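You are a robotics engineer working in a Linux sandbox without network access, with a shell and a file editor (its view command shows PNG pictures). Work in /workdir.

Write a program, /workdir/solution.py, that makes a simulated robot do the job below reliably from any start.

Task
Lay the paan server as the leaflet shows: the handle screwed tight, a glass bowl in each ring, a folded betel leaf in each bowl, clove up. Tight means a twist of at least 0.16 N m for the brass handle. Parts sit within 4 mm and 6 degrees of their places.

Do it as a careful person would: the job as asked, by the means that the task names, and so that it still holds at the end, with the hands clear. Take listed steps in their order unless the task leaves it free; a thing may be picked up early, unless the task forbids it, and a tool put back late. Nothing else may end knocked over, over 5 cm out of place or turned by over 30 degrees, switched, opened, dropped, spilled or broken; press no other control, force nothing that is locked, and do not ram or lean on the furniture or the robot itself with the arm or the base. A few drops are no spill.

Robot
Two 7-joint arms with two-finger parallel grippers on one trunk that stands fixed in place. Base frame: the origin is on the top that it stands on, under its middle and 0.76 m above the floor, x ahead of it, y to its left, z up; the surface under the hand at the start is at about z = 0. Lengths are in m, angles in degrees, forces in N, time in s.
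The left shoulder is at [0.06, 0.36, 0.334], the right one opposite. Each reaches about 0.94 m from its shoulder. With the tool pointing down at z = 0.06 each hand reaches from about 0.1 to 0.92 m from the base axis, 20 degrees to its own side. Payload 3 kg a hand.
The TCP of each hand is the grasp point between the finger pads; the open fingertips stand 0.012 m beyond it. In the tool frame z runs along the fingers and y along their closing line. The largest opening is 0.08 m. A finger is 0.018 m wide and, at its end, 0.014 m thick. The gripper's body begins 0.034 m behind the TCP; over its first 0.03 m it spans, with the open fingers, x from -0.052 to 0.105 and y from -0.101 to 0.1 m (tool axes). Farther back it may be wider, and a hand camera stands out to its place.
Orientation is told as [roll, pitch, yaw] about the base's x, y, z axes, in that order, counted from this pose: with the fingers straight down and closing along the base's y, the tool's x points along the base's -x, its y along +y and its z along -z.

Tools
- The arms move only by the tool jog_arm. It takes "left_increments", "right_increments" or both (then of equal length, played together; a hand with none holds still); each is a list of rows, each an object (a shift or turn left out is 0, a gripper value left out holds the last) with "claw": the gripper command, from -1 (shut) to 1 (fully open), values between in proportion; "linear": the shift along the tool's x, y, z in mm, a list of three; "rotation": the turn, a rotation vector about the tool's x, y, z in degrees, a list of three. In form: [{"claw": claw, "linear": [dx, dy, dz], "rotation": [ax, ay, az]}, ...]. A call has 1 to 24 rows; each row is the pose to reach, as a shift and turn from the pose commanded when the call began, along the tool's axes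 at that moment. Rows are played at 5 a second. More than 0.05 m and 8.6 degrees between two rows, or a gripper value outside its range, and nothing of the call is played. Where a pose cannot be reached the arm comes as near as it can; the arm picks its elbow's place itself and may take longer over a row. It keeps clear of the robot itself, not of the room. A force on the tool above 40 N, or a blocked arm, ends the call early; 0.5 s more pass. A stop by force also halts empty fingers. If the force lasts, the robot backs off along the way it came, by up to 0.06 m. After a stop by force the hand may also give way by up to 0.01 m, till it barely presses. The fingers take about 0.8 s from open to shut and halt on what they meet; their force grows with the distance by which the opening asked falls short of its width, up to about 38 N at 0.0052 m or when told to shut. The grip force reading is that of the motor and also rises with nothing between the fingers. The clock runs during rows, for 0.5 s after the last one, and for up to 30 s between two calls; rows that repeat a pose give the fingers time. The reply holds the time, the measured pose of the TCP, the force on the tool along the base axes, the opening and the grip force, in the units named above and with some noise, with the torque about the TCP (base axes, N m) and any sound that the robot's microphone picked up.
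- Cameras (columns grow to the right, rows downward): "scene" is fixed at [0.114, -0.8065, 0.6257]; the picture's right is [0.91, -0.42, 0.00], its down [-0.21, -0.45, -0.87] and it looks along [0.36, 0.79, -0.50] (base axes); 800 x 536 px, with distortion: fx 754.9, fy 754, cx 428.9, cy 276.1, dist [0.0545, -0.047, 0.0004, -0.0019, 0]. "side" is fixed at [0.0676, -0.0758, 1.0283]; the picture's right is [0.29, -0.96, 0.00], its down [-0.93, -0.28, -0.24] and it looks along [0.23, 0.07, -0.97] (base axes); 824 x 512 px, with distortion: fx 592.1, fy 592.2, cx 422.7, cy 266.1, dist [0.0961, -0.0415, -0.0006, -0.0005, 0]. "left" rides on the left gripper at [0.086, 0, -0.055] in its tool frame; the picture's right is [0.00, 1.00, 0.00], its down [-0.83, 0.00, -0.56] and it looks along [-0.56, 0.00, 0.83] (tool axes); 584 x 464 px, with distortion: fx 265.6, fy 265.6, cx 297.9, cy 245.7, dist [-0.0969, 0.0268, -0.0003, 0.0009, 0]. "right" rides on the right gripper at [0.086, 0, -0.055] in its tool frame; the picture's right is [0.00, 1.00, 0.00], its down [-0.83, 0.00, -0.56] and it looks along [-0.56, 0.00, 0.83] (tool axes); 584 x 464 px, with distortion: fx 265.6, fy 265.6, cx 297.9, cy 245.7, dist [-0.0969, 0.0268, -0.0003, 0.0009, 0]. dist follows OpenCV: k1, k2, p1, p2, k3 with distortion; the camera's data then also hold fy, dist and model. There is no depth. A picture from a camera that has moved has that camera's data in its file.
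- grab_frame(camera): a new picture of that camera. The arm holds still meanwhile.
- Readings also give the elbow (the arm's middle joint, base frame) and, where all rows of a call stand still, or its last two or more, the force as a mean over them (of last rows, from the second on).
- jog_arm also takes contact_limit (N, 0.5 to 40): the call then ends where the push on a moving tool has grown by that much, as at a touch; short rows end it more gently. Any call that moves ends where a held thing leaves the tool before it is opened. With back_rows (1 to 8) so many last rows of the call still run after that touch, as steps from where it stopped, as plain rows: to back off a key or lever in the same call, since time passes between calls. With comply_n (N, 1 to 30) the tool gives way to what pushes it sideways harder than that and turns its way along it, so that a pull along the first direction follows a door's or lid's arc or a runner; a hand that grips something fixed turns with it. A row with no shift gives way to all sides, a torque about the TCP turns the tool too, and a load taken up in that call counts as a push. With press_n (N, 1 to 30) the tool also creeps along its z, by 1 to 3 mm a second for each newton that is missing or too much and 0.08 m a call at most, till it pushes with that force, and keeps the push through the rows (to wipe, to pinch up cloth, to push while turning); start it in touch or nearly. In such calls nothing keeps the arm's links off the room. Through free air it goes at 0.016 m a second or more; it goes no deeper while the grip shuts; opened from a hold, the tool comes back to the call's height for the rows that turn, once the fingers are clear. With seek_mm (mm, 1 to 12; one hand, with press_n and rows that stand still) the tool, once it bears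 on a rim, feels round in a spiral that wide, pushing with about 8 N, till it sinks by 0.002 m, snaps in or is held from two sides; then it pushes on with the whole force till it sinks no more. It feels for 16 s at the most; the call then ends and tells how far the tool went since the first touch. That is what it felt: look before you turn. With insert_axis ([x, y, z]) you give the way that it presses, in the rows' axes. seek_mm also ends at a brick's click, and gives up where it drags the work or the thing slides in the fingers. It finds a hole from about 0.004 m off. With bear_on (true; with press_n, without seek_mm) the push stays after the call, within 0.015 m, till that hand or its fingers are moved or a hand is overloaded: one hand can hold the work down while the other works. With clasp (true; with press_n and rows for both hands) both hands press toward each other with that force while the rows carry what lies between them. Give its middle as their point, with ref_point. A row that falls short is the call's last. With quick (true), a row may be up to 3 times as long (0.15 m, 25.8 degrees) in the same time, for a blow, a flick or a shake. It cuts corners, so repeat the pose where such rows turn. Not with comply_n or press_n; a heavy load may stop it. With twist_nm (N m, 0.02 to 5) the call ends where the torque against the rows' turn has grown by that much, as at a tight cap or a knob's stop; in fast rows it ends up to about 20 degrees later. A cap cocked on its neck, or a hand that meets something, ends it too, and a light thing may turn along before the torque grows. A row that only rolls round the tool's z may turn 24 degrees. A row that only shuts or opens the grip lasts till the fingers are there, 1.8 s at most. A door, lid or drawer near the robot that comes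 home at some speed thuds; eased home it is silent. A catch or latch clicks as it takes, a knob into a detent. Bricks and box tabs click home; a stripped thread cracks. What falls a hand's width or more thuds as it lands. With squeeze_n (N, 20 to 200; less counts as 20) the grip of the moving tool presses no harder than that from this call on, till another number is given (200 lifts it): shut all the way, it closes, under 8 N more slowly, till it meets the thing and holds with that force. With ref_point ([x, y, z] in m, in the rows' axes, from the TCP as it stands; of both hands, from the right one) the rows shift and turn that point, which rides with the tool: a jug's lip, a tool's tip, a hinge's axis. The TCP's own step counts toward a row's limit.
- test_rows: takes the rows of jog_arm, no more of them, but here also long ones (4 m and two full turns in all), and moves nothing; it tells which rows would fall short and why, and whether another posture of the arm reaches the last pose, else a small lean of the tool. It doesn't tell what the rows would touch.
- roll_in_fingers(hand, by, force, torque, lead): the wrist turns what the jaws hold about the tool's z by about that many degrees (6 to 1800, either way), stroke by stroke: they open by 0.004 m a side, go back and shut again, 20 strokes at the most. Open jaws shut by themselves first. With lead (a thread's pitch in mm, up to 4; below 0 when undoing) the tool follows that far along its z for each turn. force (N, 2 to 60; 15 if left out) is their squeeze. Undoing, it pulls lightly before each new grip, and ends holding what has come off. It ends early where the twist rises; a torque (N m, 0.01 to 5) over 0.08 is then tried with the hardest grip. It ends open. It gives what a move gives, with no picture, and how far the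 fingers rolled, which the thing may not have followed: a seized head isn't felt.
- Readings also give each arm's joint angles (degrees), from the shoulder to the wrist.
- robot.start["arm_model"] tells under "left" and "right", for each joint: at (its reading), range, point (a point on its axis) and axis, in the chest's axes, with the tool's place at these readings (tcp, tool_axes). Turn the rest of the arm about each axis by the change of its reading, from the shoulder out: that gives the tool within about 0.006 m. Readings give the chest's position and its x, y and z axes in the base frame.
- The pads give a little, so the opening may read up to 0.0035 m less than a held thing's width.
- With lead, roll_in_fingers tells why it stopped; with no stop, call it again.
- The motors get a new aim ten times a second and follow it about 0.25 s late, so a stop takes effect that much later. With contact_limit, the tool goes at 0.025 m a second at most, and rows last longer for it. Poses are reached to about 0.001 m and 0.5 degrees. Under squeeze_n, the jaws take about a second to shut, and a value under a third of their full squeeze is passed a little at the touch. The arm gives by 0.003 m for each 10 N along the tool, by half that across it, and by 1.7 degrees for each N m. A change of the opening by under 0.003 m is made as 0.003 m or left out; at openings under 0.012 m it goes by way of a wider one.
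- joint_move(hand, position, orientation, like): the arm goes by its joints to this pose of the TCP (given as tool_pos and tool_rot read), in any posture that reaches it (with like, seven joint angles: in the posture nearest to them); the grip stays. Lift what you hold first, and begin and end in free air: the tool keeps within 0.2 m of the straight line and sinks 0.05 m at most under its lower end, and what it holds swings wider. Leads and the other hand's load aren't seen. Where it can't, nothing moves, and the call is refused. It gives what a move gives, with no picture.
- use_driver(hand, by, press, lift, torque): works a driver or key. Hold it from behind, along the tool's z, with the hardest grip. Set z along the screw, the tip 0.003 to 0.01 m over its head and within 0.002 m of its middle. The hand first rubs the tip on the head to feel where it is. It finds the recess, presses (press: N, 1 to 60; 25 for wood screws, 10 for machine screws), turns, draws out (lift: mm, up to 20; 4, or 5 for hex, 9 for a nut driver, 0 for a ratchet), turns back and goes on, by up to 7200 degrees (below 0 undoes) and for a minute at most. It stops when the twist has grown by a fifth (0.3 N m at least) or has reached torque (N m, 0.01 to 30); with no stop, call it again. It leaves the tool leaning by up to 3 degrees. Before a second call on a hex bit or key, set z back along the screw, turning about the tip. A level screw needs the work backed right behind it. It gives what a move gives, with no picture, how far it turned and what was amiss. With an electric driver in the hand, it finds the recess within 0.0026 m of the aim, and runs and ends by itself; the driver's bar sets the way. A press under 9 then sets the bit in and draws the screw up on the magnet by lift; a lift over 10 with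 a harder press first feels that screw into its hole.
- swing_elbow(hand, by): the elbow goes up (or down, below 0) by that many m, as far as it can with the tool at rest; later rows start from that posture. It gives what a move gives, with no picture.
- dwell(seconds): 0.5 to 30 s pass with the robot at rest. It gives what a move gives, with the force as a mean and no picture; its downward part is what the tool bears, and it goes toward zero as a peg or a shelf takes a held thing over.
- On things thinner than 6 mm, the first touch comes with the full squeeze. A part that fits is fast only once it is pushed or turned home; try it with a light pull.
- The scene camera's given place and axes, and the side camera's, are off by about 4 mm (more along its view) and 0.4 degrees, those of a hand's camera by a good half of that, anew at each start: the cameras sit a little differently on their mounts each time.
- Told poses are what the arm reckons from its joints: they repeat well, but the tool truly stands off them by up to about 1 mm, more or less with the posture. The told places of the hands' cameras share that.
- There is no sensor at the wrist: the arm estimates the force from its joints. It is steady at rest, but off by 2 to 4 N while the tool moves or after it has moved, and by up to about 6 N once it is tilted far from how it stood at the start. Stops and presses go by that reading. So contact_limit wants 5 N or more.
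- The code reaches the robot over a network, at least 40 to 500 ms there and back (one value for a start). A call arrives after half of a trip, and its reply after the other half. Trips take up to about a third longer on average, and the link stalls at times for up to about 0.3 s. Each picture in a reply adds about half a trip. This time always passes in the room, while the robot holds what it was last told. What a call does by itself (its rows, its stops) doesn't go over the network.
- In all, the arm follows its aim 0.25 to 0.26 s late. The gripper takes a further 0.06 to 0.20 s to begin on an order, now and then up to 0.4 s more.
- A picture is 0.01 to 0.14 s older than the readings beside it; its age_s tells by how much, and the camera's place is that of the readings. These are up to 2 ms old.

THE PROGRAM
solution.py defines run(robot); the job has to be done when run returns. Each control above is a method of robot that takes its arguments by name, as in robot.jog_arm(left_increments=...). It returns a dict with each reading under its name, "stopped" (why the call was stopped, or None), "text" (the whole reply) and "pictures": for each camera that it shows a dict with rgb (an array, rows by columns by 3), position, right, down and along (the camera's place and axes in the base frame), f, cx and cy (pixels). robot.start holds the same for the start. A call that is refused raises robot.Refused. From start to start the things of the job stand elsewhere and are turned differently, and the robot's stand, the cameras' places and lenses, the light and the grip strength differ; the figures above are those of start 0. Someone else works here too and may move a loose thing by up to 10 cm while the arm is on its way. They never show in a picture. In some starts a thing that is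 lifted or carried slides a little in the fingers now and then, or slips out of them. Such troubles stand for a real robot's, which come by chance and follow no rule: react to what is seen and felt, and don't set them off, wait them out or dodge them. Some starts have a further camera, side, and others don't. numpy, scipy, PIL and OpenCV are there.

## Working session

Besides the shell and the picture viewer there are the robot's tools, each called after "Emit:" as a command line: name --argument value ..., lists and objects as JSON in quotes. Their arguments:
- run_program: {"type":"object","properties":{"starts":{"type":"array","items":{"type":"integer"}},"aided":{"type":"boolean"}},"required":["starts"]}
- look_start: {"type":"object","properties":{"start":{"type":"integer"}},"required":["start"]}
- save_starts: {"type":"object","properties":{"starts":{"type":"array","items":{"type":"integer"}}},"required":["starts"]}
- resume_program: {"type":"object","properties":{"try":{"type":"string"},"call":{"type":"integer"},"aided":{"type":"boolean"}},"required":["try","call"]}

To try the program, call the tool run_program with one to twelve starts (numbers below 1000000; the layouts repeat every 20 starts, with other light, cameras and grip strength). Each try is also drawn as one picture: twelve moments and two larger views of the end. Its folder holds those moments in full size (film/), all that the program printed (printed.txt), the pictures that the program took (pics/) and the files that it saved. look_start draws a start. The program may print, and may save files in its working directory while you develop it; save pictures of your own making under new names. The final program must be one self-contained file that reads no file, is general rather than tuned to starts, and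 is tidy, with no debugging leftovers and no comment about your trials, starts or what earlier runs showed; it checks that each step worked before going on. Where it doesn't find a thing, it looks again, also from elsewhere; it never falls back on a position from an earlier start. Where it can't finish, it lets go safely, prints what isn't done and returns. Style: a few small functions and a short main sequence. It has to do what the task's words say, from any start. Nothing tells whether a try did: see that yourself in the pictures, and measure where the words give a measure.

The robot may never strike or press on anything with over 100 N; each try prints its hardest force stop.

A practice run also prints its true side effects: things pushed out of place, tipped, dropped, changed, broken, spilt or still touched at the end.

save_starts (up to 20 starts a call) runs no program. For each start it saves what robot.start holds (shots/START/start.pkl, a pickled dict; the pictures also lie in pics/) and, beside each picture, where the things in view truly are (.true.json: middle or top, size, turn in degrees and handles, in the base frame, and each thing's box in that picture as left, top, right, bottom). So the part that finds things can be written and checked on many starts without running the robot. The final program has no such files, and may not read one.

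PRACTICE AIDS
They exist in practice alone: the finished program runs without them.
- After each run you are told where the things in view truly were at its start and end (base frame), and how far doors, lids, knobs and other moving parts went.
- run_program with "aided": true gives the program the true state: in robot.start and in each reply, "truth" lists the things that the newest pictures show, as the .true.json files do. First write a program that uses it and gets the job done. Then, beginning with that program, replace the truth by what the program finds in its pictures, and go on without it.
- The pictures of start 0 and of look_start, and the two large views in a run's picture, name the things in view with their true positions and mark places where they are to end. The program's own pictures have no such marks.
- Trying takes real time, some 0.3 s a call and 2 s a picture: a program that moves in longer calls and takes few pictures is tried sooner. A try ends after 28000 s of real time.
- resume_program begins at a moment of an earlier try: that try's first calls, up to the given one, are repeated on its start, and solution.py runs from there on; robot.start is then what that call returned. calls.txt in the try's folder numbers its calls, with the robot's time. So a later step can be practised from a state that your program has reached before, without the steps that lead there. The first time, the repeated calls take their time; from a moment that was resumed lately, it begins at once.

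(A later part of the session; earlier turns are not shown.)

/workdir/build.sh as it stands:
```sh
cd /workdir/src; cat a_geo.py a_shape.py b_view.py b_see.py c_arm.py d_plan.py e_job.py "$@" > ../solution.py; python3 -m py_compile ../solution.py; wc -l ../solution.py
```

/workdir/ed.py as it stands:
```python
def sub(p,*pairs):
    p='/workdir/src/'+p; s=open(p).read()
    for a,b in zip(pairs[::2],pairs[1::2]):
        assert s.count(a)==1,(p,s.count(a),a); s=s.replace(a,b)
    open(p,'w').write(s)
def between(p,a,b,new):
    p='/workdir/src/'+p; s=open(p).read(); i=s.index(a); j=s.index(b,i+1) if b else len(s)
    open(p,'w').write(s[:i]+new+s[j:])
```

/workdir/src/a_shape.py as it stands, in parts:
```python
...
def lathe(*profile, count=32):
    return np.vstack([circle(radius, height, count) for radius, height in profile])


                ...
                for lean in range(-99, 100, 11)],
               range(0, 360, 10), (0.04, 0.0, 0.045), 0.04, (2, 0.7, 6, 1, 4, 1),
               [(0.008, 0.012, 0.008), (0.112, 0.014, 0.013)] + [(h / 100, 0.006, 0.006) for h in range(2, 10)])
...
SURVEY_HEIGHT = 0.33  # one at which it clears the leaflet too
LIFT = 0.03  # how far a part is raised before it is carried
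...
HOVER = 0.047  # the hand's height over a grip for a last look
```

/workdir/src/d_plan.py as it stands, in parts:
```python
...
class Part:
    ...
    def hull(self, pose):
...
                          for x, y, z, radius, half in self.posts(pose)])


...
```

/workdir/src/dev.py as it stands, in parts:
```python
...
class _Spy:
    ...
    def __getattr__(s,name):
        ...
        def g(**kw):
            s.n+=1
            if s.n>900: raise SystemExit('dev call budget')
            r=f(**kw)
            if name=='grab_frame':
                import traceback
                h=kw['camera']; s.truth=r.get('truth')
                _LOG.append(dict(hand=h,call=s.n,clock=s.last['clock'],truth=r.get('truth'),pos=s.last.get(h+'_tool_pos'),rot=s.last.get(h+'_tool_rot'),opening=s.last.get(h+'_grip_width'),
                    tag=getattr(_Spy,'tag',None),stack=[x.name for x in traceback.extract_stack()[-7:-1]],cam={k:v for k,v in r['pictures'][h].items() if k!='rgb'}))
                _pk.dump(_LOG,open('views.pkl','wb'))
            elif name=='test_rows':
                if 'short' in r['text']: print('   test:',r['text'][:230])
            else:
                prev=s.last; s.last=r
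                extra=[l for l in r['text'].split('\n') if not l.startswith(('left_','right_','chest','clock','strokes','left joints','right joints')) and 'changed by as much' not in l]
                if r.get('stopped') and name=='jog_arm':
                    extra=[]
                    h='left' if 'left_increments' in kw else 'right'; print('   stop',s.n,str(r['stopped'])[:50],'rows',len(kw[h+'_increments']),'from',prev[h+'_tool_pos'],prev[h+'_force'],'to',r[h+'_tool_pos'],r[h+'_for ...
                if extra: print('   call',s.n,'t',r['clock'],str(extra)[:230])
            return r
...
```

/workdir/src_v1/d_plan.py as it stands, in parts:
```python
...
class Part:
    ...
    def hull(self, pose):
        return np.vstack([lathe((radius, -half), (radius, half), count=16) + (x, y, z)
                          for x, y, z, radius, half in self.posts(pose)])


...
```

View /tmp/a.png

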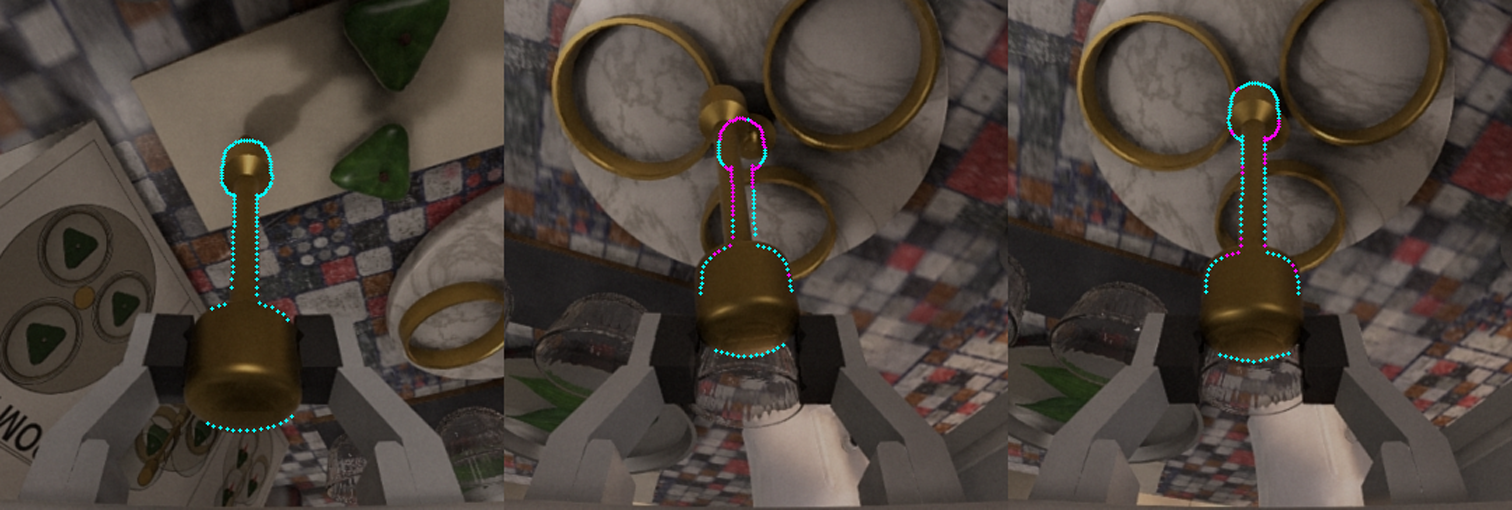

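```bash
cd /workdir && python3 - <<'E'
from ed import *
sub('a_shape.py','(0.04, 0.0, 0.045), 0.025, (2,','(0.04, 0.0, 0.045), 0.04, (2,',
'LIFT = 0.03  # how far a part is raised before it is carried\n','LIFT = 0.03  # how far a part is raised before it is carried\nSAG = 0.012  # how far it may slide down in the fingers on its way\n')
sub('d_plan.py','''        return np.vstack([lathe((radius, -half), (radius, half), count=16) + (x, y, z)
''','''        sag = SAG if self.kind.play else 0.0
        return np.vstack([lathe((radius, -half - sag), (radius, half), count=16) + (x, y, z)
''')
E
sh build.sh; timeout 500 python3 t11.py 1 | tail -22 | cut -c1-200
```

```text
1317 ../solution.py
0:  hR0.9/0/h59 bR0.2/12/h50 bR0.1/12/h51 bR0.1/12/h51 lL0.7/0/h104 lL0.6/0/h104 lL0.6/0/h104 17s
1:  hR0.0/0/h59 bR0.8/12/h50 bR0.1/12/h51 bR0.5/12/h51 lL1.5/0/h106 lL0.7/0/h105 lL2.7/0/h105 11s
2:  hR0.0/0/h59 bR0.7/12/h50 bR0.2/12/h51 bR0.5/12/h51 lL1.5/0/h104 lL0.8/0/h104 lL0.7/0/h105 14s
3:  hR0.0/0/h59 bR0.4/12/h51 bR0.2/12/h51 bR0.1/12/h51 lR3.3/22/h105 lL0.8/0/h104 lR2.5/22/h110 13s
4:  hL0.2/0/h59 bR0.5/12/h50 bR0.2/12/h51 bR0.1/12/h51 lR3.2/22/h105 lL0.7/0/h104 lL0.7/0/h104 18s
5:  hR0.0/0/h59 bR2.5/12/h131 bR0.2/12/h51 bR1.0/12/h51 lR0.9/0/h104 lR0.5/0/h104 lR0.6/0/h104 23s
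6:  hR0.1/0/h59 bR0.2/12/h50 bR0.3/12/h51 bR0.1/12/h51 lL9.5/66/h114 lL0.8/0/h104 lR0.8/0/h105 13s
7:  hR0.4/0/h59 bR0.1/12/h51 bR0.1/12/h51 bR0.1/12/h51 lL2.0/0/h105 lR0.6/0/h104 lR1.6/0/h107 13s
8:  hR0.1/0/h59 bL0.6/12/h50 bR0.1/12/h51 bL0.1/12/h51 lL0.7/0/h105 lL1.1/0/h104 lL0.7/0/h105 12s
9:  hR0.1/0/h59 bR0.2/12/h51 bR0.2/12/h51 bR0.1/12/h51 lL2.0/0/h105 lR0.6/0/h104 lL0.6/0/h104 14s
10:  hR0.0/0/h59 bR0.5/12/h51 bL0.3/12/h51 bR1.0/12/h51 lR8.3/55/h115 lL0.7/0/h104 lR0.8/0/h105 15s
11:  hR0.1/0/h59 bR0.5/12/h51 bL0.2/12/h51 bR1.0/12/h51 lR3.2/22/h105 lR0.7/0/h105 lR0.5/0/h104 14s
12:  hR0.0/0/h59 bR0.3/12/h50 bR0.1/12/h51 bR0.1/12/h51 lL4.5/22/h112 lL0.6/0/h104 lR0.7/0/h104 11s
13:  hL0.0/0/h59 bR0.8/12/h50 bR0.1/12/h51 bR0.5/12/h51 lR9.1/66/h113 lL0.6/0/h104 lL0.8/0/h104 11s
14:  hR0.3/0/h59 bR1.0/12/h50 bR0.1/12/h51 bR0.5/12/h51 lL3.6/0/h105 lL0.6/0/h104 lL0.6/0/h105 14s
15:  hL0.0/0/h59 bR0.2/12/h50 bL0.1/12/h51 bR0.1/12/h51 lL0.8/0/h104 lL0.8/0/h104 lR0.7/0/h104 15s
16:  hR0.0/0/h59 bR1.3/12/h50 bR0.2/12/h51 bR0.6/12/h51 lR1.1/0/h104 lL0.7/0/h105 lR0.6/0/h104 16s
17:  hR0.0/0/h59 bR1.0/12/h50 bL0.1/12/h51 bL0.1/12/h51 lL0.8/0/h104 lL0.7/0/h105 lL0.9/0/h104 14s
18:  hR0.1/0/h59 bR0.2/12/h50 bR0.2/12/h51 bR0.1/12/h51 lL0.5/0/h105 lL0.7/0/h105 lL0.8/0/h104 15s
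19:  hR0.1/0/h59 bR0.4/12/h51 bL0.2/12/h51 bR0.1/12/h51 lR2.8/22/h105 lR0.8/0/h105 lL0.7/0/h105 17s
```

Emit:
run_program --starts '[100,101,102,103,104,105,106,107,108,109,110,111]'

```text
start 100: the program ran to its end; ended at 530 s after 274 calls; force stops 0; side effects: none; picture: runs/031_start100/film.png
truly, at the start (base frame, m): paan server middle [0.305, 0.005, 0.016], turned -90.0 degrees; glass serving bowl middle [0.237, 0.2, 0.035], turned -90.0 degrees; folded betel leaf middle [0.273, -0.147, 0.02], turned 110.0 degrees; glass serving bowl middle [0.355, 0.2, 0.035], turned -50.0 degrees; folded betel leaf middle [0.344, -0.209, 0.02], turned 120.0 degrees; glass serving bowl middle [0.473, 0.2, 0.035], turned -10.0 degrees; folded betel leaf middle [0.456, -0.121, 0.015], turned 156.0 degrees; brass handle middle [0.47, -0.188, 0.071], turned -90.0 degrees; lid middle [0.6, -0.43, 0.093], turned -102.0 degrees; steel cup of cardamom pods middle [0.415, -0.385, 0.02], turned -90.0 degrees; leaflet middle [0.649, -0.016, 0.133], turned -88.0 degrees; steel cup of fennel seeds middle [0.38, -0.3, 0.02], turned -90.0 degrees; steel cup of rock sugar middle [0.47, -0.305, 0.02], turned -90.0 degrees; honey jar middle [0.6, -0.43, 0.048], turned -102.0 degrees; lid middle [0.56, -0.6, 0.059], turned -12.0 degrees; side plate middle [0.31, -0.585, 0.01], turned -90.0 degrees
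truly, at the end (base frame, m): paan server middle [0.305, 0.005, 0.016], turned -90.0 degrees; glass serving bowl middle [0.273, -0.051, 0.043], turned -136.0 degrees; folded betel leaf middle [0.269, 0.062, 0.033], turned 150.0 degrees; glass serving bowl middle [0.368, 0.003, 0.043], turned -65.0 degrees; folded betel leaf middle [0.365, 0.008, 0.033], turned 151.0 degrees; glass serving bowl middle [0.273, 0.06, 0.043], turned 4.0 degrees; folded betel leaf middle [0.269, -0.047, 0.033], turned 151.0 degrees; brass handle middle [0.305, 0.005, 0.082], turned -54.0 degrees; side plate middle [0.31, -0.585, 0.01], turned -90.0 degrees; napkin middle [0.31, 0.635, 0.002], its own corners [[0.233, 0.703, 0.001], [0.232, 0.697, 0.002], [0.237, 0.698, 0.003], [0.239, 0.7, 0.004]], 27% lying open; lid middle [0.56, -0.6, 0.059], turned -12.0 degrees; fresh betel leaf middle [0.399, 0.444, 0.005], its own corners [[0.341, 0.461, 0.004], [0.356, 0.402, 0.006], [0.412, 0.412, 0.005], [0.395, 0.479, 0.004]], 100% lying open; food box middle [0.56, -0.6, 0.03], turned -12.0 degrees; water jug middle [0.64, 0.61, 0.105], turned -125.0 degrees; steel thali middle [0.37, 0.41, 0.012], turned -90.0 degrees; lid middle [0.6, -0.43, 0.093], turned -102.0 degrees
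The server is laid.

start 101: the program ran to its end; ended at 486 s after 258 calls; force stops 0; side effects: none; picture: runs/031_start101/film.png
truly, at the start (base frame, m): paan server middle [0.255, 0.005, 0.016], turned -90.0 degrees; glass serving bowl middle [0.187, 0.2, 0.035], turned -90.0 degrees; folded betel leaf middle [0.13, -0.153, 0.015], turned 174.0 degrees; glass serving bowl middle [0.305, 0.2, 0.035], turned -50.0 degrees; folded betel leaf middle [0.269, -0.183, 0.02], turned -18.0 degrees; glass serving bowl middle [0.423, 0.2, 0.035], turned -10.0 degrees; folded betel leaf middle [0.344, -0.192, 0.02], turned 29.0 degrees; brass handle middle [0.42, -0.188, 0.071], turned -90.0 degrees; leaflet middle [0.593, -0.03, 0.133], turned -90.0 degrees; lid middle [0.55, -0.43, 0.093], turned -102.0 degrees; honey jar middle [0.55, -0.43, 0.048], turned -102.0 degrees; lid middle [0.51, -0.6, 0.059], turned -12.0 degrees; food box middle [0.51, -0.6, 0.03], turned -12.0 degrees; steel cup of cardamom pods middle [0.365, -0.385, 0.02], turned -90.0 degrees; steel cup of rock sugar middle [0.42, -0.305, 0.02], turned -90.0 degrees; steel cup of fennel seeds middle [0.33, -0.3, 0.02], turned -90.0 degrees
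truly, at the end (base frame, m): paan server middle [0.255, 0.005, 0.016], turned -90.0 degrees; glass serving bowl middle [0.222, -0.051, 0.043], turned -166.0 degrees; folded betel leaf middle [0.224, 0.054, 0.033], turned -89.0 degrees; glass serving bowl middle [0.317, 0.005, 0.043], turned -65.0 degrees; folded betel leaf middle [0.32, 0.006, 0.033], turned 29.0 degrees; glass serving bowl middle [0.224, 0.059, 0.043], turned -70.0 degrees; folded betel leaf middle [0.225, -0.048, 0.033], turned 30.0 degrees; brass handle middle [0.255, 0.005, 0.082], turned -43.0 degrees; lid middle [0.51, -0.6, 0.059], turned -12.0 degrees; side plate middle [0.26, -0.585, 0.01], turned -90.0 degrees; napkin middle [0.26, 0.635, 0.002], its own corners [[0.183, 0.703, 0.001], [0.182, 0.697, 0.002], [0.187, 0.698, 0.003], [0.189, 0.7, 0.004]], 27% lying open; food box middle [0.51, -0.6, 0.03], turned -12.0 degrees; lid middle [0.55, -0.43, 0.093], turned -102.0 degrees; fresh betel leaf middle [0.349, 0.444, 0.005], its own corners [[0.291, 0.461, 0.004], [0.306, 0.402, 0.006], [0.362, 0.412, 0.005], [0.345, 0.479, 0.004]], 100% lying open; steel thali middle [0.32, 0.41, 0.012], turned -90.0 degrees; steel cup of cardamom pods middle [0.365, -0.385, 0.02], turned -90.0 degrees
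The server is laid.

start 102: the program ran to its end; ended at 636 s after 332 calls; force stops 0; side effects: none; picture: runs/031_start102/film.png
truly, at the start (base frame, m): paan server middle [0.255, 0.005, 0.016], turned -90.0 degrees; glass serving bowl middle [0.187, 0.2, 0.035], turned -90.0 degrees; folded betel leaf middle [0.179, -0.161, 0.02], turned 101.0 degrees; glass serving bowl middle [0.305, 0.2, 0.035], turned -50.0 degrees; folded betel leaf middle [0.335, -0.215, 0.02], turned 84.0 degrees; glass serving bowl middle [0.423, 0.2, 0.035], turned -10.0 degrees; folded betel leaf middle [0.359, -0.153, 0.02], turned -4.0 degrees; brass handle middle [0.42, -0.188, 0.071], turned -90.0 degrees; leaflet middle [0.595, -0.021, 0.133], turned -91.0 degrees; lid middle [0.55, -0.43, 0.093], turned -102.0 degrees; lid middle [0.51, -0.6, 0.059], turned -12.0 degrees; honey jar middle [0.55, -0.43, 0.048], turned -102.0 degrees; food box middle [0.51, -0.6, 0.03], turned -12.0 degrees; glass bowl middle [0.604, 0.259, 0.027], turned 0.0 degrees; folded betel leaf piece middle [0.599, 0.26, 0.011], its own corners [[0.592, 0.247, 0.011], [0.592, 0.248, 0.014], [0.612, 0.272, 0.017], [0.615, 0.271, 0.016]], 51% lying open; dark betel leaf piece middle [0.606, 0.26, 0.006], its own corners [[0.598, 0.243, 0.006], [0.586, 0.254, 0.006], [0.611, 0.277, 0.006], [0.625, 0.257, 0.007]], 100% lying open
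truly, at the end (base frame, m): paan server middle [0.252, 0.001, 0.016], turned -90.0 degrees; glass serving bowl middle [0.22, -0.054, 0.043], turned -166.0 degrees; folded betel leaf middle [0.219, 0.058, 0.033], turned 150.0 degrees; glass serving bowl middle [0.316, 0.001, 0.043], turned -64.0 degrees; folded betel leaf middle [0.314, 0.003, 0.033], turned 150.0 degrees; glass serving bowl middle [0.222, 0.056, 0.043], turned -68.0 degrees; folded betel leaf middle [0.224, -0.051, 0.033], turned 30.0 degrees; brass handle middle [0.252, 0.001, 0.082], turned -94.0 degrees; lid middle [0.51, -0.6, 0.059], turned -12.0 degrees; side plate middle [0.26, -0.585, 0.01], turned -90.0 degrees; napkin middle [0.26, 0.635, 0.002], its own corners [[0.183, 0.703, 0.001], [0.182, 0.697, 0.002], [0.187, 0.698, 0.003], [0.189, 0.7, 0.004]], 27% lying open; water jug middle [0.59, 0.61, 0.105], turned -125.0 degrees; food box middle [0.51, -0.6, 0.03], turned -12.0 degrees; lid middle [0.55, -0.43, 0.093], turned -102.0 degrees; fresh betel leaf middle [0.349, 0.444, 0.005], its own corners [[0.291, 0.461, 0.004], [0.306, 0.402, 0.006], [0.362, 0.412, 0.005], [0.345, 0.479, 0.004]], 100% lying open; steel thali middle [0.32, 0.41, 0.012], turned -90.0 degrees
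Setback: the handle does not go onto its stud
The server is laid.

start 103: the program ran to its end; ended at 854 s after 445 calls; force stops 0; side effects: none; picture: runs/031_start103/film.png
truly, at the start (base frame, m): paan server middle [0.305, 0.105, 0.016], turned -90.0 degrees; glass serving bowl middle [0.237, 0.3, 0.035], turned -90.0 degrees; folded betel leaf middle [0.214, -0.122, 0.02], turned 50.0 degrees; glass serving bowl middle [0.355, 0.3, 0.035], turned -50.0 degrees; folded betel leaf middle [0.322, -0.044, 0.02], turned 79.0 degrees; glass serving bowl middle [0.473, 0.3, 0.035], turned -10.0 degrees; folded betel leaf middle [0.507, -0.023, 0.016], turned -8.0 degrees; brass handle middle [0.47, -0.088, 0.071], turned -90.0 degrees; lid middle [0.6, -0.33, 0.093], turned -102.0 degrees; honey jar middle [0.6, -0.33, 0.048], turned -102.0 degrees; glass bowl middle [0.64, 0.348, 0.027], turned 20.0 degrees; steel cup of rock sugar middle [0.47, -0.205, 0.02], turned -90.0 degrees; folded betel leaf piece middle [0.635, 0.347, 0.011], its own corners [[0.633, 0.332, 0.011], [0.632, 0.333, 0.014], [0.643, 0.362, 0.017], [0.646, 0.363, 0.016]], 52% lying open; rolled betel leaf piece middle [0.628, 0.363, 0.011], its own corners [[0.619, 0.351, 0.007], [0.617, 0.352, 0.009], [0.632, 0.378, 0.017], [0.636, 0.377, 0.013]], 38% lying open; leaflet middle [0.648, 0.041, 0.133], turned -92.0 degrees; dark betel leaf piece middle [0.642, 0.35, 0.006], its own corners [[0.64, 0.33, 0.006], [0.625, 0.337, 0.006], [0.64, 0.367, 0.006], [0.661, 0.353, 0.007]], 100% lying open
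truly, at the end (base frame, m): paan server middle [0.305, 0.105, 0.016], turned -90.0 degrees; glass serving bowl middle [0.274, 0.048, 0.043], turned -168.0 degrees; folded betel leaf middle [0.274, 0.162, 0.033], turned 30.0 degrees; glass serving bowl middle [0.367, 0.103, 0.043], turned -65.0 degrees; folded betel leaf middle [0.372, 0.106, 0.033], turned 30.0 degrees; glass serving bowl middle [0.274, 0.158, 0.043], turned 5.0 degrees; folded betel leaf middle [0.274, 0.045, 0.033], turned -89.0 degrees; brass handle middle [0.305, 0.105, 0.082], turned -60.0 degrees; fresh betel leaf middle [0.399, 0.544, 0.005], its own corners [[0.341, 0.561, 0.004], [0.356, 0.502, 0.006], [0.412, 0.512, 0.005], [0.395, 0.579, 0.004]], 100% lying open; steel thali middle [0.37, 0.51, 0.012], turned -90.0 degrees; fresh betel leaf middle [0.321, 0.505, 0.005], its own corners [[0.297, 0.448, 0.004], [0.355, 0.454, 0.005], [0.325, 0.57, 0.004], [0.321, 0.57, 0.004]], 100% lying open; napkin middle [0.31, 0.735, 0.002], its own corners [[0.233, 0.803, 0.001], [0.232, 0.797, 0.002], [0.237, 0.798, 0.003], [0.239, 0.8, 0.004]], 27% lying open; side plate middle [0.31, -0.485, 0.01], turned -90.0 degrees; fresh betel leaf middle [0.397, 0.466, 0.005], its own corners [[0.359, 0.505, 0.005], [0.345, 0.456, 0.006], [0.402, 0.44, 0.005], [0.416, 0.487, 0.004]], 100% lying open; lid middle [0.56, -0.5, 0.059], turned -12.0 degrees; food box middle [0.56, -0.5, 0.03], turned -12.0 degrees
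Setback: the leaf is not in the fingers
The server is laid.

start 104: the program ran to its end; ended at 768 s after 388 calls; force stops 1, the hardest at 40 N; side effects: none; picture: runs/031_start104/film.png
truly, at the start (base frame, m): paan server middle [0.255, 0.055, 0.016], turned -90.0 degrees; glass serving bowl middle [0.187, 0.25, 0.035], turned -90.0 degrees; folded betel leaf middle [0.161, -0.114, 0.02], turned 122.0 degrees; glass serving bowl middle [0.305, 0.25, 0.035], turned -50.0 degrees; folded betel leaf middle [0.254, -0.109, 0.02], turned -151.0 degrees; glass serving bowl middle [0.423, 0.25, 0.035], turned -10.0 degrees; folded betel leaf middle [0.357, -0.151, 0.02], turned -176.0 degrees; brass handle middle [0.417, -0.132, 0.071], turned -89.0 degrees; lid middle [0.55, -0.38, 0.093], turned -102.0 degrees; honey jar middle [0.55, -0.38, 0.048], turned -102.0 degrees; leaflet middle [0.6, 0.012, 0.133], turned -90.0 degrees; lid middle [0.51, -0.55, 0.059], turned -12.0 degrees; glass bowl middle [0.593, 0.29, 0.027], turned -4.0 degrees; food box middle [0.51, -0.55, 0.03], turned -12.0 degrees; pale betel leaf piece middle [0.598, 0.278, 0.005], its own corners [[0.593, 0.272, 0.005], [0.592, 0.275, 0.005], [0.602, 0.285, 0.005], [0.605, 0.284, 0.006]], 100% lying open; folded betel leaf piece middle [0.588, 0.291, 0.011], its own corners [[0.58, 0.279, 0.011], [0.58, 0.28, 0.014], [0.602, 0.302, 0.017], [0.605, 0.301, 0.016]], 51% lying open
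truly, at the end (base frame, m): paan server middle [0.255, 0.055, 0.016], turned -90.0 degrees; glass serving bowl middle [0.223, -0.001, 0.043], turned -87.0 degrees; folded betel leaf middle [0.218, 0.114, 0.033], turned 151.0 degrees; glass serving bowl middle [0.317, 0.054, 0.043], turned -63.0 degrees; folded betel leaf middle [0.318, 0.049, 0.033], turned -90.0 degrees; glass serving bowl middle [0.221, 0.108, 0.043], turned 3.0 degrees; folded betel leaf middle [0.218, 0.003, 0.033], turned 150.0 degrees; brass handle middle [0.255, 0.055, 0.082], turned -51.0 degrees; lid middle [0.51, -0.55, 0.059], turned -12.0 degrees; side plate middle [0.26, -0.535, 0.01], turned -90.0 degrees; napkin middle [0.26, 0.685, 0.002], its own corners [[0.183, 0.753, 0.001], [0.182, 0.747, 0.002], [0.187, 0.748, 0.003], [0.189, 0.75, 0.004]], 27% lying open; water jug middle [0.59, 0.66, 0.105], turned -125.0 degrees; fresh betel leaf middle [0.349, 0.494, 0.005], its own corners [[0.291, 0.511, 0.004], [0.306, 0.452, 0.006], [0.362, 0.462, 0.005], [0.345, 0.529, 0.004]], 100% lying open; food box middle [0.51, -0.55, 0.03], turned -12.0 degrees; steel thali middle [0.32, 0.46, 0.012], turned -90.0 degrees; fresh betel leaf middle [0.271, 0.455, 0.005], its own corners [[0.247, 0.398, 0.004], [0.305, 0.404, 0.005], [0.274, 0.52, 0.004], [0.271, 0.52, 0.004]], 100% lying open
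Setback: the server has moved
The server is laid.

start 105: the program ran to its end; ended at 537 s after 300 calls; force stops 0; side effects: none; picture: runs/031_start105/film.png
truly, at the start (base frame, m): paan server middle [0.305, 0.155, 0.016], turned -90.0 degrees; glass serving bowl middle [0.237, 0.35, 0.035], turned -90.0 degrees; folded betel leaf middle [0.268, -0.064, 0.02], turned -45.0 degrees; glass serving bowl middle [0.355, 0.35, 0.035], turned -50.0 degrees; folded betel leaf middle [0.465, 0.027, 0.017], turned -108.0 degrees; glass serving bowl middle [0.473, 0.35, 0.035], turned -10.0 degrees; folded betel leaf middle [0.393, -0.052, 0.02], turned 150.0 degrees; brass handle middle [0.47, -0.038, 0.071], turned -90.0 degrees; lid middle [0.6, -0.28, 0.093], turned -102.0 degrees; leaflet middle [0.645, 0.136, 0.133], turned -89.0 degrees; honey jar middle [0.6, -0.28, 0.048], turned -102.0 degrees; steel cup of rock sugar middle [0.47, -0.155, 0.02], turned -90.0 degrees; glass bowl middle [0.688, 0.412, 0.027], turned 0.0 degrees; folded betel leaf piece middle [0.683, 0.412, 0.011], its own corners [[0.676, 0.399, 0.011], [0.676, 0.4, 0.014], [0.696, 0.424, 0.017], [0.699, 0.424, 0.016]], 51% lying open; rolled betel leaf piece middle [0.682, 0.43, 0.011], its own corners [[0.669, 0.422, 0.007], [0.668, 0.424, 0.009], [0.691, 0.443, 0.016], [0.694, 0.44, 0.013]], 37% lying open; dark betel leaf piece middle [0.691, 0.413, 0.006], its own corners [[0.682, 0.395, 0.006], [0.67, 0.407, 0.006], [0.695, 0.43, 0.006], [0.709, 0.409, 0.007]], 100% lying open
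truly, at the end (base frame, m): paan server middle [0.305, 0.155, 0.016], turned -90.0 degrees; glass serving bowl middle [0.273, 0.098, 0.043], turned 180.0 degrees; folded betel leaf middle [0.276, 0.212, 0.033], turned 30.0 degrees; glass serving bowl middle [0.369, 0.155, 0.043], turned -51.0 degrees; folded betel leaf middle [0.272, 0.096, 0.033], turned -90.0 degrees; glass serving bowl middle [0.273, 0.21, 0.043], turned 123.0 degrees; folded betel leaf middle [0.365, 0.158, 0.033], turned 148.0 degrees; brass handle middle [0.305, 0.155, 0.082], turned -60.0 degrees; fresh betel leaf middle [0.399, 0.594, 0.005], its own corners [[0.341, 0.611, 0.004], [0.356, 0.552, 0.006], [0.412, 0.562, 0.005], [0.395, 0.629, 0.004]], 100% lying open; steel thali middle [0.37, 0.56, 0.012], turned -90.0 degrees; fresh betel leaf middle [0.321, 0.555, 0.005], its own corners [[0.297, 0.498, 0.004], [0.355, 0.504, 0.005], [0.324, 0.62, 0.004], [0.321, 0.62, 0.004]], 100% lying open; fresh betel leaf middle [0.397, 0.516, 0.005], its own corners [[0.359, 0.555, 0.005], [0.345, 0.506, 0.006], [0.402, 0.49, 0.005], [0.416, 0.537, 0.004]], 100% lying open; side plate middle [0.31, -0.435, 0.01], turned -90.0 degrees; lid middle [0.56, -0.45, 0.059], turned -12.0 degrees; steel tumbler middle [0.615, 0.515, 0.049], turned -90.0 degrees; food box middle [0.56, -0.45, 0.03], turned -12.0 degrees
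The server is laid.

start 106: the program ran to its end; ended at 694 s after 345 calls; force stops 0; side effects: none; picture: runs/031_start106/film.png
truly, at the start (base frame, m): paan server middle [0.295, 0.004, 0.016], turned -89.0 degrees; glass serving bowl middle [0.187, 0.2, 0.035], turned -90.0 degrees; folded betel leaf middle [0.152, -0.255, 0.015], turned -40.0 degrees; glass serving bowl middle [0.305, 0.2, 0.035], turned -50.0 degrees; folded betel leaf middle [0.27, -0.198, 0.02], turned 86.0 degrees; glass serving bowl middle [0.423, 0.2, 0.035], turned -10.0 degrees; folded betel leaf middle [0.351, -0.215, 0.02], turned -28.0 degrees; brass handle middle [0.42, -0.188, 0.071], turned -90.0 degrees; leaflet middle [0.593, -0.03, 0.133], turned -90.0 degrees; steel cup of cardamom pods middle [0.365, -0.385, 0.02], turned -90.0 degrees; lid middle [0.55, -0.43, 0.093], turned -102.0 degrees; steel cup of fennel seeds middle [0.33, -0.3, 0.02], turned -90.0 degrees; steel cup of rock sugar middle [0.42, -0.305, 0.02], turned -90.0 degrees; honey jar middle [0.55, -0.43, 0.048], turned -102.0 degrees; lid middle [0.51, -0.6, 0.059], turned -12.0 degrees; leaf board middle [0.305, -0.188, 0.01], turned -90.0 degrees
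truly, at the end (base frame, m): paan server middle [0.295, 0.004, 0.016], turned -89.0 degrees; glass serving bowl middle [0.264, -0.05, 0.043], turned -152.0 degrees; folded betel leaf middle [0.358, 0.0, 0.033], turned -89.0 degrees; glass serving bowl middle [0.357, 0.004, 0.043], turned -62.0 degrees; folded betel leaf middle [0.257, 0.059, 0.033], turned 151.0 degrees; glass serving bowl middle [0.261, 0.057, 0.043], turned -9.0 degrees; folded betel leaf middle [0.264, -0.055, 0.033], turned -90.0 degrees; brass handle middle [0.295, 0.004, 0.082], turned -57.0 degrees; lid middle [0.51, -0.6, 0.059], turned -12.0 degrees; side plate middle [0.26, -0.585, 0.01], turned -90.0 degrees; napkin middle [0.26, 0.635, 0.002], its own corners [[0.183, 0.703, 0.001], [0.182, 0.697, 0.002], [0.187, 0.698, 0.003], [0.189, 0.7, 0.004]], 27% lying open; water jug middle [0.59, 0.61, 0.105], turned -125.0 degrees; food box middle [0.51, -0.6, 0.03], turned -12.0 degrees; lid middle [0.55, -0.43, 0.093], turned -102.0 degrees; fresh betel leaf middle [0.349, 0.444, 0.005], its own corners [[0.291, 0.461, 0.004], [0.306, 0.402, 0.006], [0.362, 0.412, 0.005], [0.345, 0.479, 0.004]], 100% lying open; steel thali middle [0.32, 0.41, 0.012], turned -90.0 degrees
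Setback: the leaf is not where it was expected
The server is laid.

start 107: the program ran to its end; ended at 1794 s after 1006 calls; force stops 0; side effects: none; picture: runs/031_start107/film.png
truly, at the start (base frame, m): paan server middle [0.305, 0.055, 0.016], turned -90.0 degrees; glass serving bowl middle [0.199, 0.244, 0.035], turned -87.0 degrees; folded betel leaf middle [0.242, -0.148, 0.02], turned -65.0 degrees; glass serving bowl middle [0.316, 0.25, 0.035], turned -47.0 degrees; folded betel leaf middle [0.319, -0.133, 0.02], turned -18.0 degrees; glass serving bowl middle [0.434, 0.256, 0.035], turned -7.0 degrees; folded betel leaf middle [0.459, -0.077, 0.018], turned -38.0 degrees; brass handle middle [0.47, -0.138, 0.071], turned -90.0 degrees; lid middle [0.6, -0.38, 0.093], turned -102.0 degrees; leaflet middle [0.638, -0.015, 0.133], turned -91.0 degrees; glass bowl middle [0.685, 0.293, 0.027], turned 17.0 degrees; folded betel leaf piece middle [0.681, 0.292, 0.011], its own corners [[0.678, 0.277, 0.011], [0.677, 0.278, 0.014], [0.689, 0.307, 0.017], [0.693, 0.307, 0.016]], 53% lying open; pale betel leaf piece middle [0.699, 0.284, 0.005], its own corners [[0.693, 0.279, 0.005], [0.692, 0.281, 0.005], [0.703, 0.291, 0.005], [0.706, 0.289, 0.006]], 100% lying open; dark betel leaf piece middle [0.688, 0.294, 0.006], its own corners [[0.684, 0.275, 0.006], [0.67, 0.283, 0.006], [0.687, 0.312, 0.006], [0.707, 0.296, 0.007]], 100% lying open; rolled betel leaf piece middle [0.674, 0.308, 0.011], its own corners [[0.665, 0.297, 0.007], [0.663, 0.298, 0.009], [0.68, 0.323, 0.017], [0.683, 0.321, 0.013]], 37% lying open; honey jar middle [0.6, -0.38, 0.048], turned -102.0 degrees
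truly, at the end (base frame, m): paan server middle [0.305, 0.055, 0.016], turned -90.0 degrees; glass serving bowl middle [0.275, 0.0, 0.043], turned -101.0 degrees; folded betel leaf middle [0.276, 0.111, 0.033], turned 31.0 degrees; glass serving bowl middle [0.369, 0.053, 0.043], turned -61.0 degrees; folded betel leaf middle [0.374, 0.055, 0.033], turned 30.0 degrees; glass serving bowl middle [0.272, 0.109, 0.043], turned 7.0 degrees; folded betel leaf middle [0.274, -0.005, 0.033], turned -91.0 degrees; brass handle middle [0.305, 0.055, 0.082], turned -59.0 degrees; side plate middle [0.31, -0.535, 0.01], turned -90.0 degrees; napkin middle [0.31, 0.685, 0.002], its own corners [[0.233, 0.753, 0.001], [0.232, 0.747, 0.002], [0.237, 0.748, 0.003], [0.239, 0.75, 0.004]], 27% lying open; lid middle [0.56, -0.55, 0.059], turned -12.0 degrees; fresh betel leaf middle [0.399, 0.494, 0.005], its own corners [[0.341, 0.511, 0.004], [0.356, 0.452, 0.006], [0.412, 0.462, 0.005], [0.395, 0.529, 0.004]], 100% lying open; steel thali middle [0.37, 0.46, 0.012], turned -90.0 degrees; fresh betel leaf middle [0.321, 0.455, 0.005], its own corners [[0.297, 0.398, 0.004], [0.355, 0.404, 0.005], [0.324, 0.52, 0.004], [0.321, 0.52, 0.004]], 100% lying open; food box middle [0.56, -0.55, 0.03], turned -12.0 degrees; fresh betel leaf middle [0.397, 0.416, 0.005], its own corners [[0.359, 0.455, 0.005], [0.345, 0.406, 0.006], [0.402, 0.39, 0.005], [0.416, 0.437, 0.004]], 100% lying open
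Setback: neither hand can get the leaf to its place
Setback: the leaf is not where it was expected
Setback: the leaf is not where it was expected
Setback: the fingers met something beside the leaf
Setback: a leaf does not stay in its place
Setback: a leaf does not stay in its place
The server is laid.

start 108: the program ran to its end; ended at 501 s after 257 calls; force stops 0; side effects: none; picture: runs/031_start108/film.png
truly, at the start (base frame, m): paan server middle [0.305, -0.045, 0.016], turned -90.0 degrees; glass serving bowl middle [0.237, 0.15, 0.035], turned -90.0 degrees; folded betel leaf middle [0.25, -0.269, 0.02], turned -75.0 degrees; glass serving bowl middle [0.355, 0.149, 0.035], turned -50.0 degrees; folded betel leaf middle [0.269, -0.201, 0.02], turned 153.0 degrees; glass serving bowl middle [0.473, 0.148, 0.035], turned -10.0 degrees; folded betel leaf middle [0.403, -0.269, 0.02], turned -7.0 degrees; brass handle middle [0.47, -0.238, 0.071], turned -90.0 degrees; leaflet middle [0.643, -0.08, 0.133], turned -90.0 degrees; steel cup of cardamom pods middle [0.415, -0.435, 0.02], turned -90.0 degrees; steel cup of fennel seeds middle [0.38, -0.35, 0.02], turned -90.0 degrees; glass bowl middle [0.647, 0.205, 0.027], turned 1.0 degrees; pale betel leaf piece middle [0.652, 0.193, 0.005], its own corners [[0.646, 0.188, 0.005], [0.645, 0.191, 0.005], [0.657, 0.199, 0.005], [0.66, 0.197, 0.006]], 100% lying open; folded betel leaf piece middle [0.643, 0.206, 0.011], its own corners [[0.636, 0.193, 0.011], [0.635, 0.194, 0.014], [0.655, 0.218, 0.017], [0.658, 0.217, 0.016]], 51% lying open; dark betel leaf piece middle [0.65, 0.206, 0.006], its own corners [[0.641, 0.188, 0.006], [0.63, 0.2, 0.006], [0.654, 0.223, 0.006],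 [0.669, 0.203, 0.007]], 100% lying open; rolled betel leaf piece middle [0.641, 0.224, 0.011], its own corners [[0.629, 0.215, 0.007], [0.627, 0.217, 0.009], [0.65, 0.236, 0.017], [0.653, 0.234, 0.013]], 38% lying open
truly, at the end (base frame, m): paan server middle [0.305, -0.045, 0.016], turned -90.0 degrees; glass serving bowl middle [0.273, -0.1, 0.043], turned -122.0 degrees; folded betel leaf middle [0.271, 0.006, 0.033], turned -90.0 degrees; glass serving bowl middle [0.369, -0.047, 0.043], turned -64.0 degrees; folded betel leaf middle [0.372, -0.045, 0.033], turned 29.0 degrees; glass serving bowl middle [0.274, 0.011, 0.043], turned 5.0 degrees; folded betel leaf middle [0.277, -0.1, 0.033], turned 28.0 degrees; brass handle middle [0.305, -0.045, 0.082], turned -50.0 degrees; side plate middle [0.31, -0.635, 0.01], turned -90.0 degrees; napkin middle [0.31, 0.585, 0.002], its own corners [[0.233, 0.653, 0.001], [0.232, 0.647, 0.002], [0.237, 0.648, 0.003], [0.239, 0.65, 0.004]], 27% lying open; lid middle [0.56, -0.65, 0.059], turned -12.0 degrees; lid middle [0.6, -0.48, 0.093], turned -102.0 degrees; steel cup of cardamom pods middle [0.415, -0.435, 0.02], turned -90.0 degrees; food box middle [0.56, -0.65, 0.03], turned -12.0 degrees; fresh betel leaf middle [0.399, 0.394, 0.005], its own corners [[0.341, 0.411, 0.004], [0.356, 0.352, 0.006], [0.412, 0.362, 0.005], [0.395, 0.429, 0.004]], 100% lying open; honey jar middle [0.6, -0.48, 0.048], turned -102.0 degrees
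The server is laid.

start 109: the program ran to its end; ended at 582 s after 315 calls; force stops 0; side effects: none; picture: runs/031_start109/film.png
truly, at the start (base frame, m): paan server middle [0.305, 0.055, 0.016], turned -90.0 degrees; glass serving bowl middle [0.237, 0.25, 0.035], turned -90.0 degrees; folded betel leaf middle [0.242, -0.148, 0.02], turned -65.0 degrees; glass serving bowl middle [0.355, 0.25, 0.035], turned -50.0 degrees; folded betel leaf middle [0.319, -0.133, 0.02], turned -18.0 degrees; glass serving bowl middle [0.473, 0.25, 0.035], turned -10.0 degrees; folded betel leaf middle [0.411, -0.147, 0.02], turned 147.0 degrees; brass handle middle [0.47, -0.138, 0.071], turned -90.0 degrees; leaflet middle [0.643, 0.02, 0.133], turned -90.0 degrees; lid middle [0.6, -0.38, 0.093], turned -102.0 degrees; honey jar middle [0.6, -0.38, 0.048], turned -102.0 degrees; steel cup of rock sugar middle [0.47, -0.255, 0.02], turned -90.0 degrees; steel cup of cardamom pods middle [0.415, -0.335, 0.02], turned -90.0 degrees; lid middle [0.56, -0.55, 0.059], turned -12.0 degrees; glass bowl middle [0.693, 0.301, 0.027], turned -6.0 degrees; folded betel leaf piece middle [0.689, 0.301, 0.011], its own corners [[0.68, 0.289, 0.011], [0.679, 0.29, 0.014], [0.702, 0.312, 0.017], [0.705, 0.311, 0.016]], 52% lying open
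truly, at the end (base frame, m): paan server middle [0.305, 0.055, 0.016], turned -90.0 degrees; glass serving bowl middle [0.272, 0.0, 0.043], turned -136.0 degrees; folded betel leaf middle [0.279, 0.113, 0.033], turned 30.0 degrees; glass serving bowl middle [0.369, 0.054, 0.043], turned -84.0 degrees; folded betel leaf middle [0.372, 0.056, 0.033], turned 29.0 degrees; glass serving bowl middle [0.274, 0.11, 0.043], turned -53.0 degrees; folded betel leaf middle [0.269, 0.002, 0.033], turned 149.0 degrees; brass handle middle [0.305, 0.055, 0.082], turned -51.0 degrees; side plate middle [0.31, -0.535, 0.01], turned -90.0 degrees; napkin middle [0.31, 0.685, 0.002], its own corners [[0.233, 0.753, 0.001], [0.232, 0.747, 0.002], [0.237, 0.748, 0.003], [0.239, 0.75, 0.004]], 27% lying open; lid middle [0.56, -0.55, 0.059], turned -12.0 degrees; fresh betel leaf middle [0.399, 0.494, 0.005], its own corners [[0.341, 0.511, 0.004], [0.356, 0.452, 0.006], [0.412, 0.462, 0.005], [0.395, 0.529, 0.004]], 100% lying open; steel thali middle [0.37, 0.46, 0.012], turned -90.0 degrees; fresh betel leaf middle [0.321, 0.455, 0.005], its own corners [[0.297, 0.398, 0.004], [0.355, 0.404, 0.005], [0.324, 0.52, 0.004], [0.321, 0.52, 0.004]], 100% lying open; food box middle [0.56, -0.55, 0.03], turned -12.0 degrees; fresh betel leaf middle [0.397, 0.416, 0.005], its own corners [[0.359, 0.455, 0.005], [0.345, 0.406, 0.006], [0.402, 0.39, 0.005], [0.416, 0.437, 0.004]], 100% lying open
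Setback: the bowl does not go down into its place
The server is laid.

start 110: the program ran to its end; ended at 839 s after 398 calls; force stops 0; side effects: none; picture: runs/031_start110/film.png
truly, at the start (base frame, m): paan server middle [0.305, 0.155, 0.016], turned -90.0 degrees; glass serving bowl middle [0.237, 0.35, 0.035], turned -90.0 degrees; folded betel leaf middle [0.199, -0.08, 0.02], turned -104.0 degrees; glass serving bowl middle [0.355, 0.35, 0.035], turned -50.0 degrees; folded betel leaf middle [0.309, -0.015, 0.02], turned 87.0 degrees; glass serving bowl middle [0.473, 0.35, 0.035], turned -10.0 degrees; folded betel leaf middle [0.182, -0.004, 0.015], turned -132.0 degrees; brass handle middle [0.472, -0.035, 0.071], turned -91.0 degrees; lid middle [0.6, -0.28, 0.093], turned -102.0 degrees; leaflet middle [0.65, 0.108, 0.133], turned -91.0 degrees; steel cup of rock sugar middle [0.47, -0.155, 0.02], turned -90.0 degrees; honey jar middle [0.6, -0.28, 0.048], turned -102.0 degrees; steel cup of fennel seeds middle [0.38, -0.15, 0.02], turned -90.0 degrees; steel cup of cardamom pods middle [0.415, -0.235, 0.02], turned -90.0 degrees; steel tumbler middle [0.615, 0.515, 0.049], turned -90.0 degrees; leaf board middle [0.357, -0.033, 0.01], turned -91.0 degrees
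truly, at the end (base frame, m): paan server middle [0.305, 0.155, 0.016], turned -90.0 degrees; glass serving bowl middle [0.272, 0.099, 0.043], turned -176.0 degrees; folded betel leaf middle [0.199, -0.08, 0.02], turned -104.0 degrees; glass serving bowl middle [0.371, 0.29, 0.032], turned -18.0 degrees; folded betel leaf middle [0.309, -0.015, 0.02], turned 87.0 degrees; glass serving bowl middle [0.273, 0.208, 0.043], turned -41.0 degrees; folded betel leaf middle [0.182, -0.004, 0.015], turned -132.0 degrees; brass handle middle [0.305, 0.155, 0.082], turned -61.0 degrees; fresh betel leaf middle [0.399, 0.594, 0.005], its own corners [[0.341, 0.611, 0.004], [0.356, 0.552, 0.006], [0.412, 0.562, 0.005], [0.395, 0.629, 0.004]], 100% lying open; steel thali middle [0.37, 0.56, 0.012], turned -90.0 degrees; fresh betel leaf middle [0.321, 0.555, 0.005], its own corners [[0.297, 0.498, 0.004], [0.355, 0.504, 0.005], [0.324, 0.62, 0.004], [0.321, 0.62, 0.004]], 100% lying open; fresh betel leaf middle [0.397, 0.516, 0.005], its own corners [[0.359, 0.555, 0.005], [0.345, 0.506, 0.006], [0.402, 0.49, 0.005], [0.416, 0.537, 0.004]], 100% lying open; napkin middle [0.31, 0.785, 0.002], its own corners [[0.233, 0.853, 0.001], [0.232, 0.847, 0.002], [0.237, 0.848, 0.003], [0.239, 0.85, 0.004]], 27% lying open; side plate middle [0.31, -0.435, 0.01], turned -90.0 degrees; lid middle [0.56, -0.45, 0.059], turned -12.0 degrees; steel tumbler middle [0.615, 0.515, 0.049], turned -90.0 degrees
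Setback: the right hand did not get there (stopped in row 7 (right hand): the held thing left the tool; the commanded pose is now the measured one)
Setback: the bowl is not in the fingers
Setback: the fingers met something beside the bowl
Setback: the fingers met something beside the bowl
Setback: the bowl is not where it was expected
Setback: the bowl is not where it was expected
Setback: the bowl does not go down into its place
Setback: the bowl is not where it was expected
Setback: the bowl is not where it was expected
Setback: the bowl is not where it was expected
Setback: the bowl is not where it was expected
Not done: a bowl in each ring, a leaf in each bowl

start 111: the program ran to its end; ended at 546 s after 276 calls; force stops 0; side effects: none; picture: runs/031_start111/film.png
truly, at the start (base frame, m): paan server middle [0.305, 0.155, 0.016], turned -90.0 degrees; glass serving bowl middle [0.237, 0.35, 0.035], turned -90.0 degrees; folded betel leaf middle [0.258, -0.072, 0.02], turned 39.0 degrees; glass serving bowl middle [0.355, 0.35, 0.035], turned -50.0 degrees; folded betel leaf middle [0.321, -0.002, 0.02], turned 97.0 degrees; glass serving bowl middle [0.473, 0.35, 0.035], turned -10.0 degrees; folded betel leaf middle [0.37, -0.07, 0.02], turned 18.0 degrees; brass handle middle [0.47, -0.038, 0.071], turned -90.0 degrees; lid middle [0.6, -0.28, 0.093], turned -102.0 degrees; leaflet middle [0.648, 0.115, 0.133], turned -91.0 degrees; steel cup of rock sugar middle [0.47, -0.155, 0.02], turned -90.0 degrees; honey jar middle [0.6, -0.28, 0.048], turned -102.0 degrees; steel cup of cardamom pods middle [0.415, -0.235, 0.02], turned -90.0 degrees; steel cup of fennel seeds middle [0.38, -0.15, 0.02], turned -90.0 degrees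; glass bowl middle [0.644, 0.399, 0.027], turned 4.0 degrees; bowl board middle [0.355, 0.35, 0.004], turned -90.0 degrees
truly, at the end (base frame, m): paan server middle [0.305, 0.155, 0.016], turned -90.0 degrees; glass serving bowl middle [0.272, 0.099, 0.043], turned 177.0 degrees; folded betel leaf middle [0.276, 0.212, 0.033], turned 29.0 degrees; glass serving bowl middle [0.367, 0.154, 0.043], turned -51.0 degrees; folded betel leaf middle [0.365, 0.156, 0.033], turned 150.0 degrees; glass serving bowl middle [0.272, 0.209, 0.043], turned -26.0 degrees; folded betel leaf middle [0.278, 0.102, 0.033], turned 30.0 degrees; brass handle middle [0.305, 0.155, 0.082], turned -60.0 degrees; fresh betel leaf middle [0.399, 0.594, 0.005], its own corners [[0.341, 0.611, 0.004], [0.356, 0.552, 0.006], [0.412, 0.562, 0.005], [0.395, 0.629, 0.004]], 100% lying open; steel thali middle [0.37, 0.56, 0.012], turned -90.0 degrees; fresh betel leaf middle [0.321, 0.555, 0.005], its own corners [[0.297, 0.498, 0.004], [0.355, 0.504, 0.005], [0.325, 0.62, 0.004], [0.321, 0.62, 0.004]], 100% lying open; fresh betel leaf middle [0.397, 0.516, 0.005], its own corners [[0.359, 0.555, 0.005], [0.345, 0.506, 0.006], [0.402, 0.49, 0.005], [0.416, 0.537, 0.004]], 100% lying open; napkin middle [0.31, 0.785, 0.002], its own corners [[0.233, 0.853, 0.001], [0.232, 0.847, 0.002], [0.237, 0.848, 0.003], [0.239, 0.85, 0.004]], 27% lying open; side plate middle [0.31, -0.435, 0.01], turned -90.0 degrees; lid middle [0.56, -0.45, 0.059], turned -12.0 degrees; food box middle [0.56, -0.45, 0.03], turned -12.0 degrees
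The server is laid.
```

```bash
cd /workdir && cp solution.py sol_031.py && python3 - <<'E'
from ed import *
sub('dev.py','if s.n>900','if s.n>1100')
E
sh build.sh dev.py
```

```text
1406 ../solution.py
```

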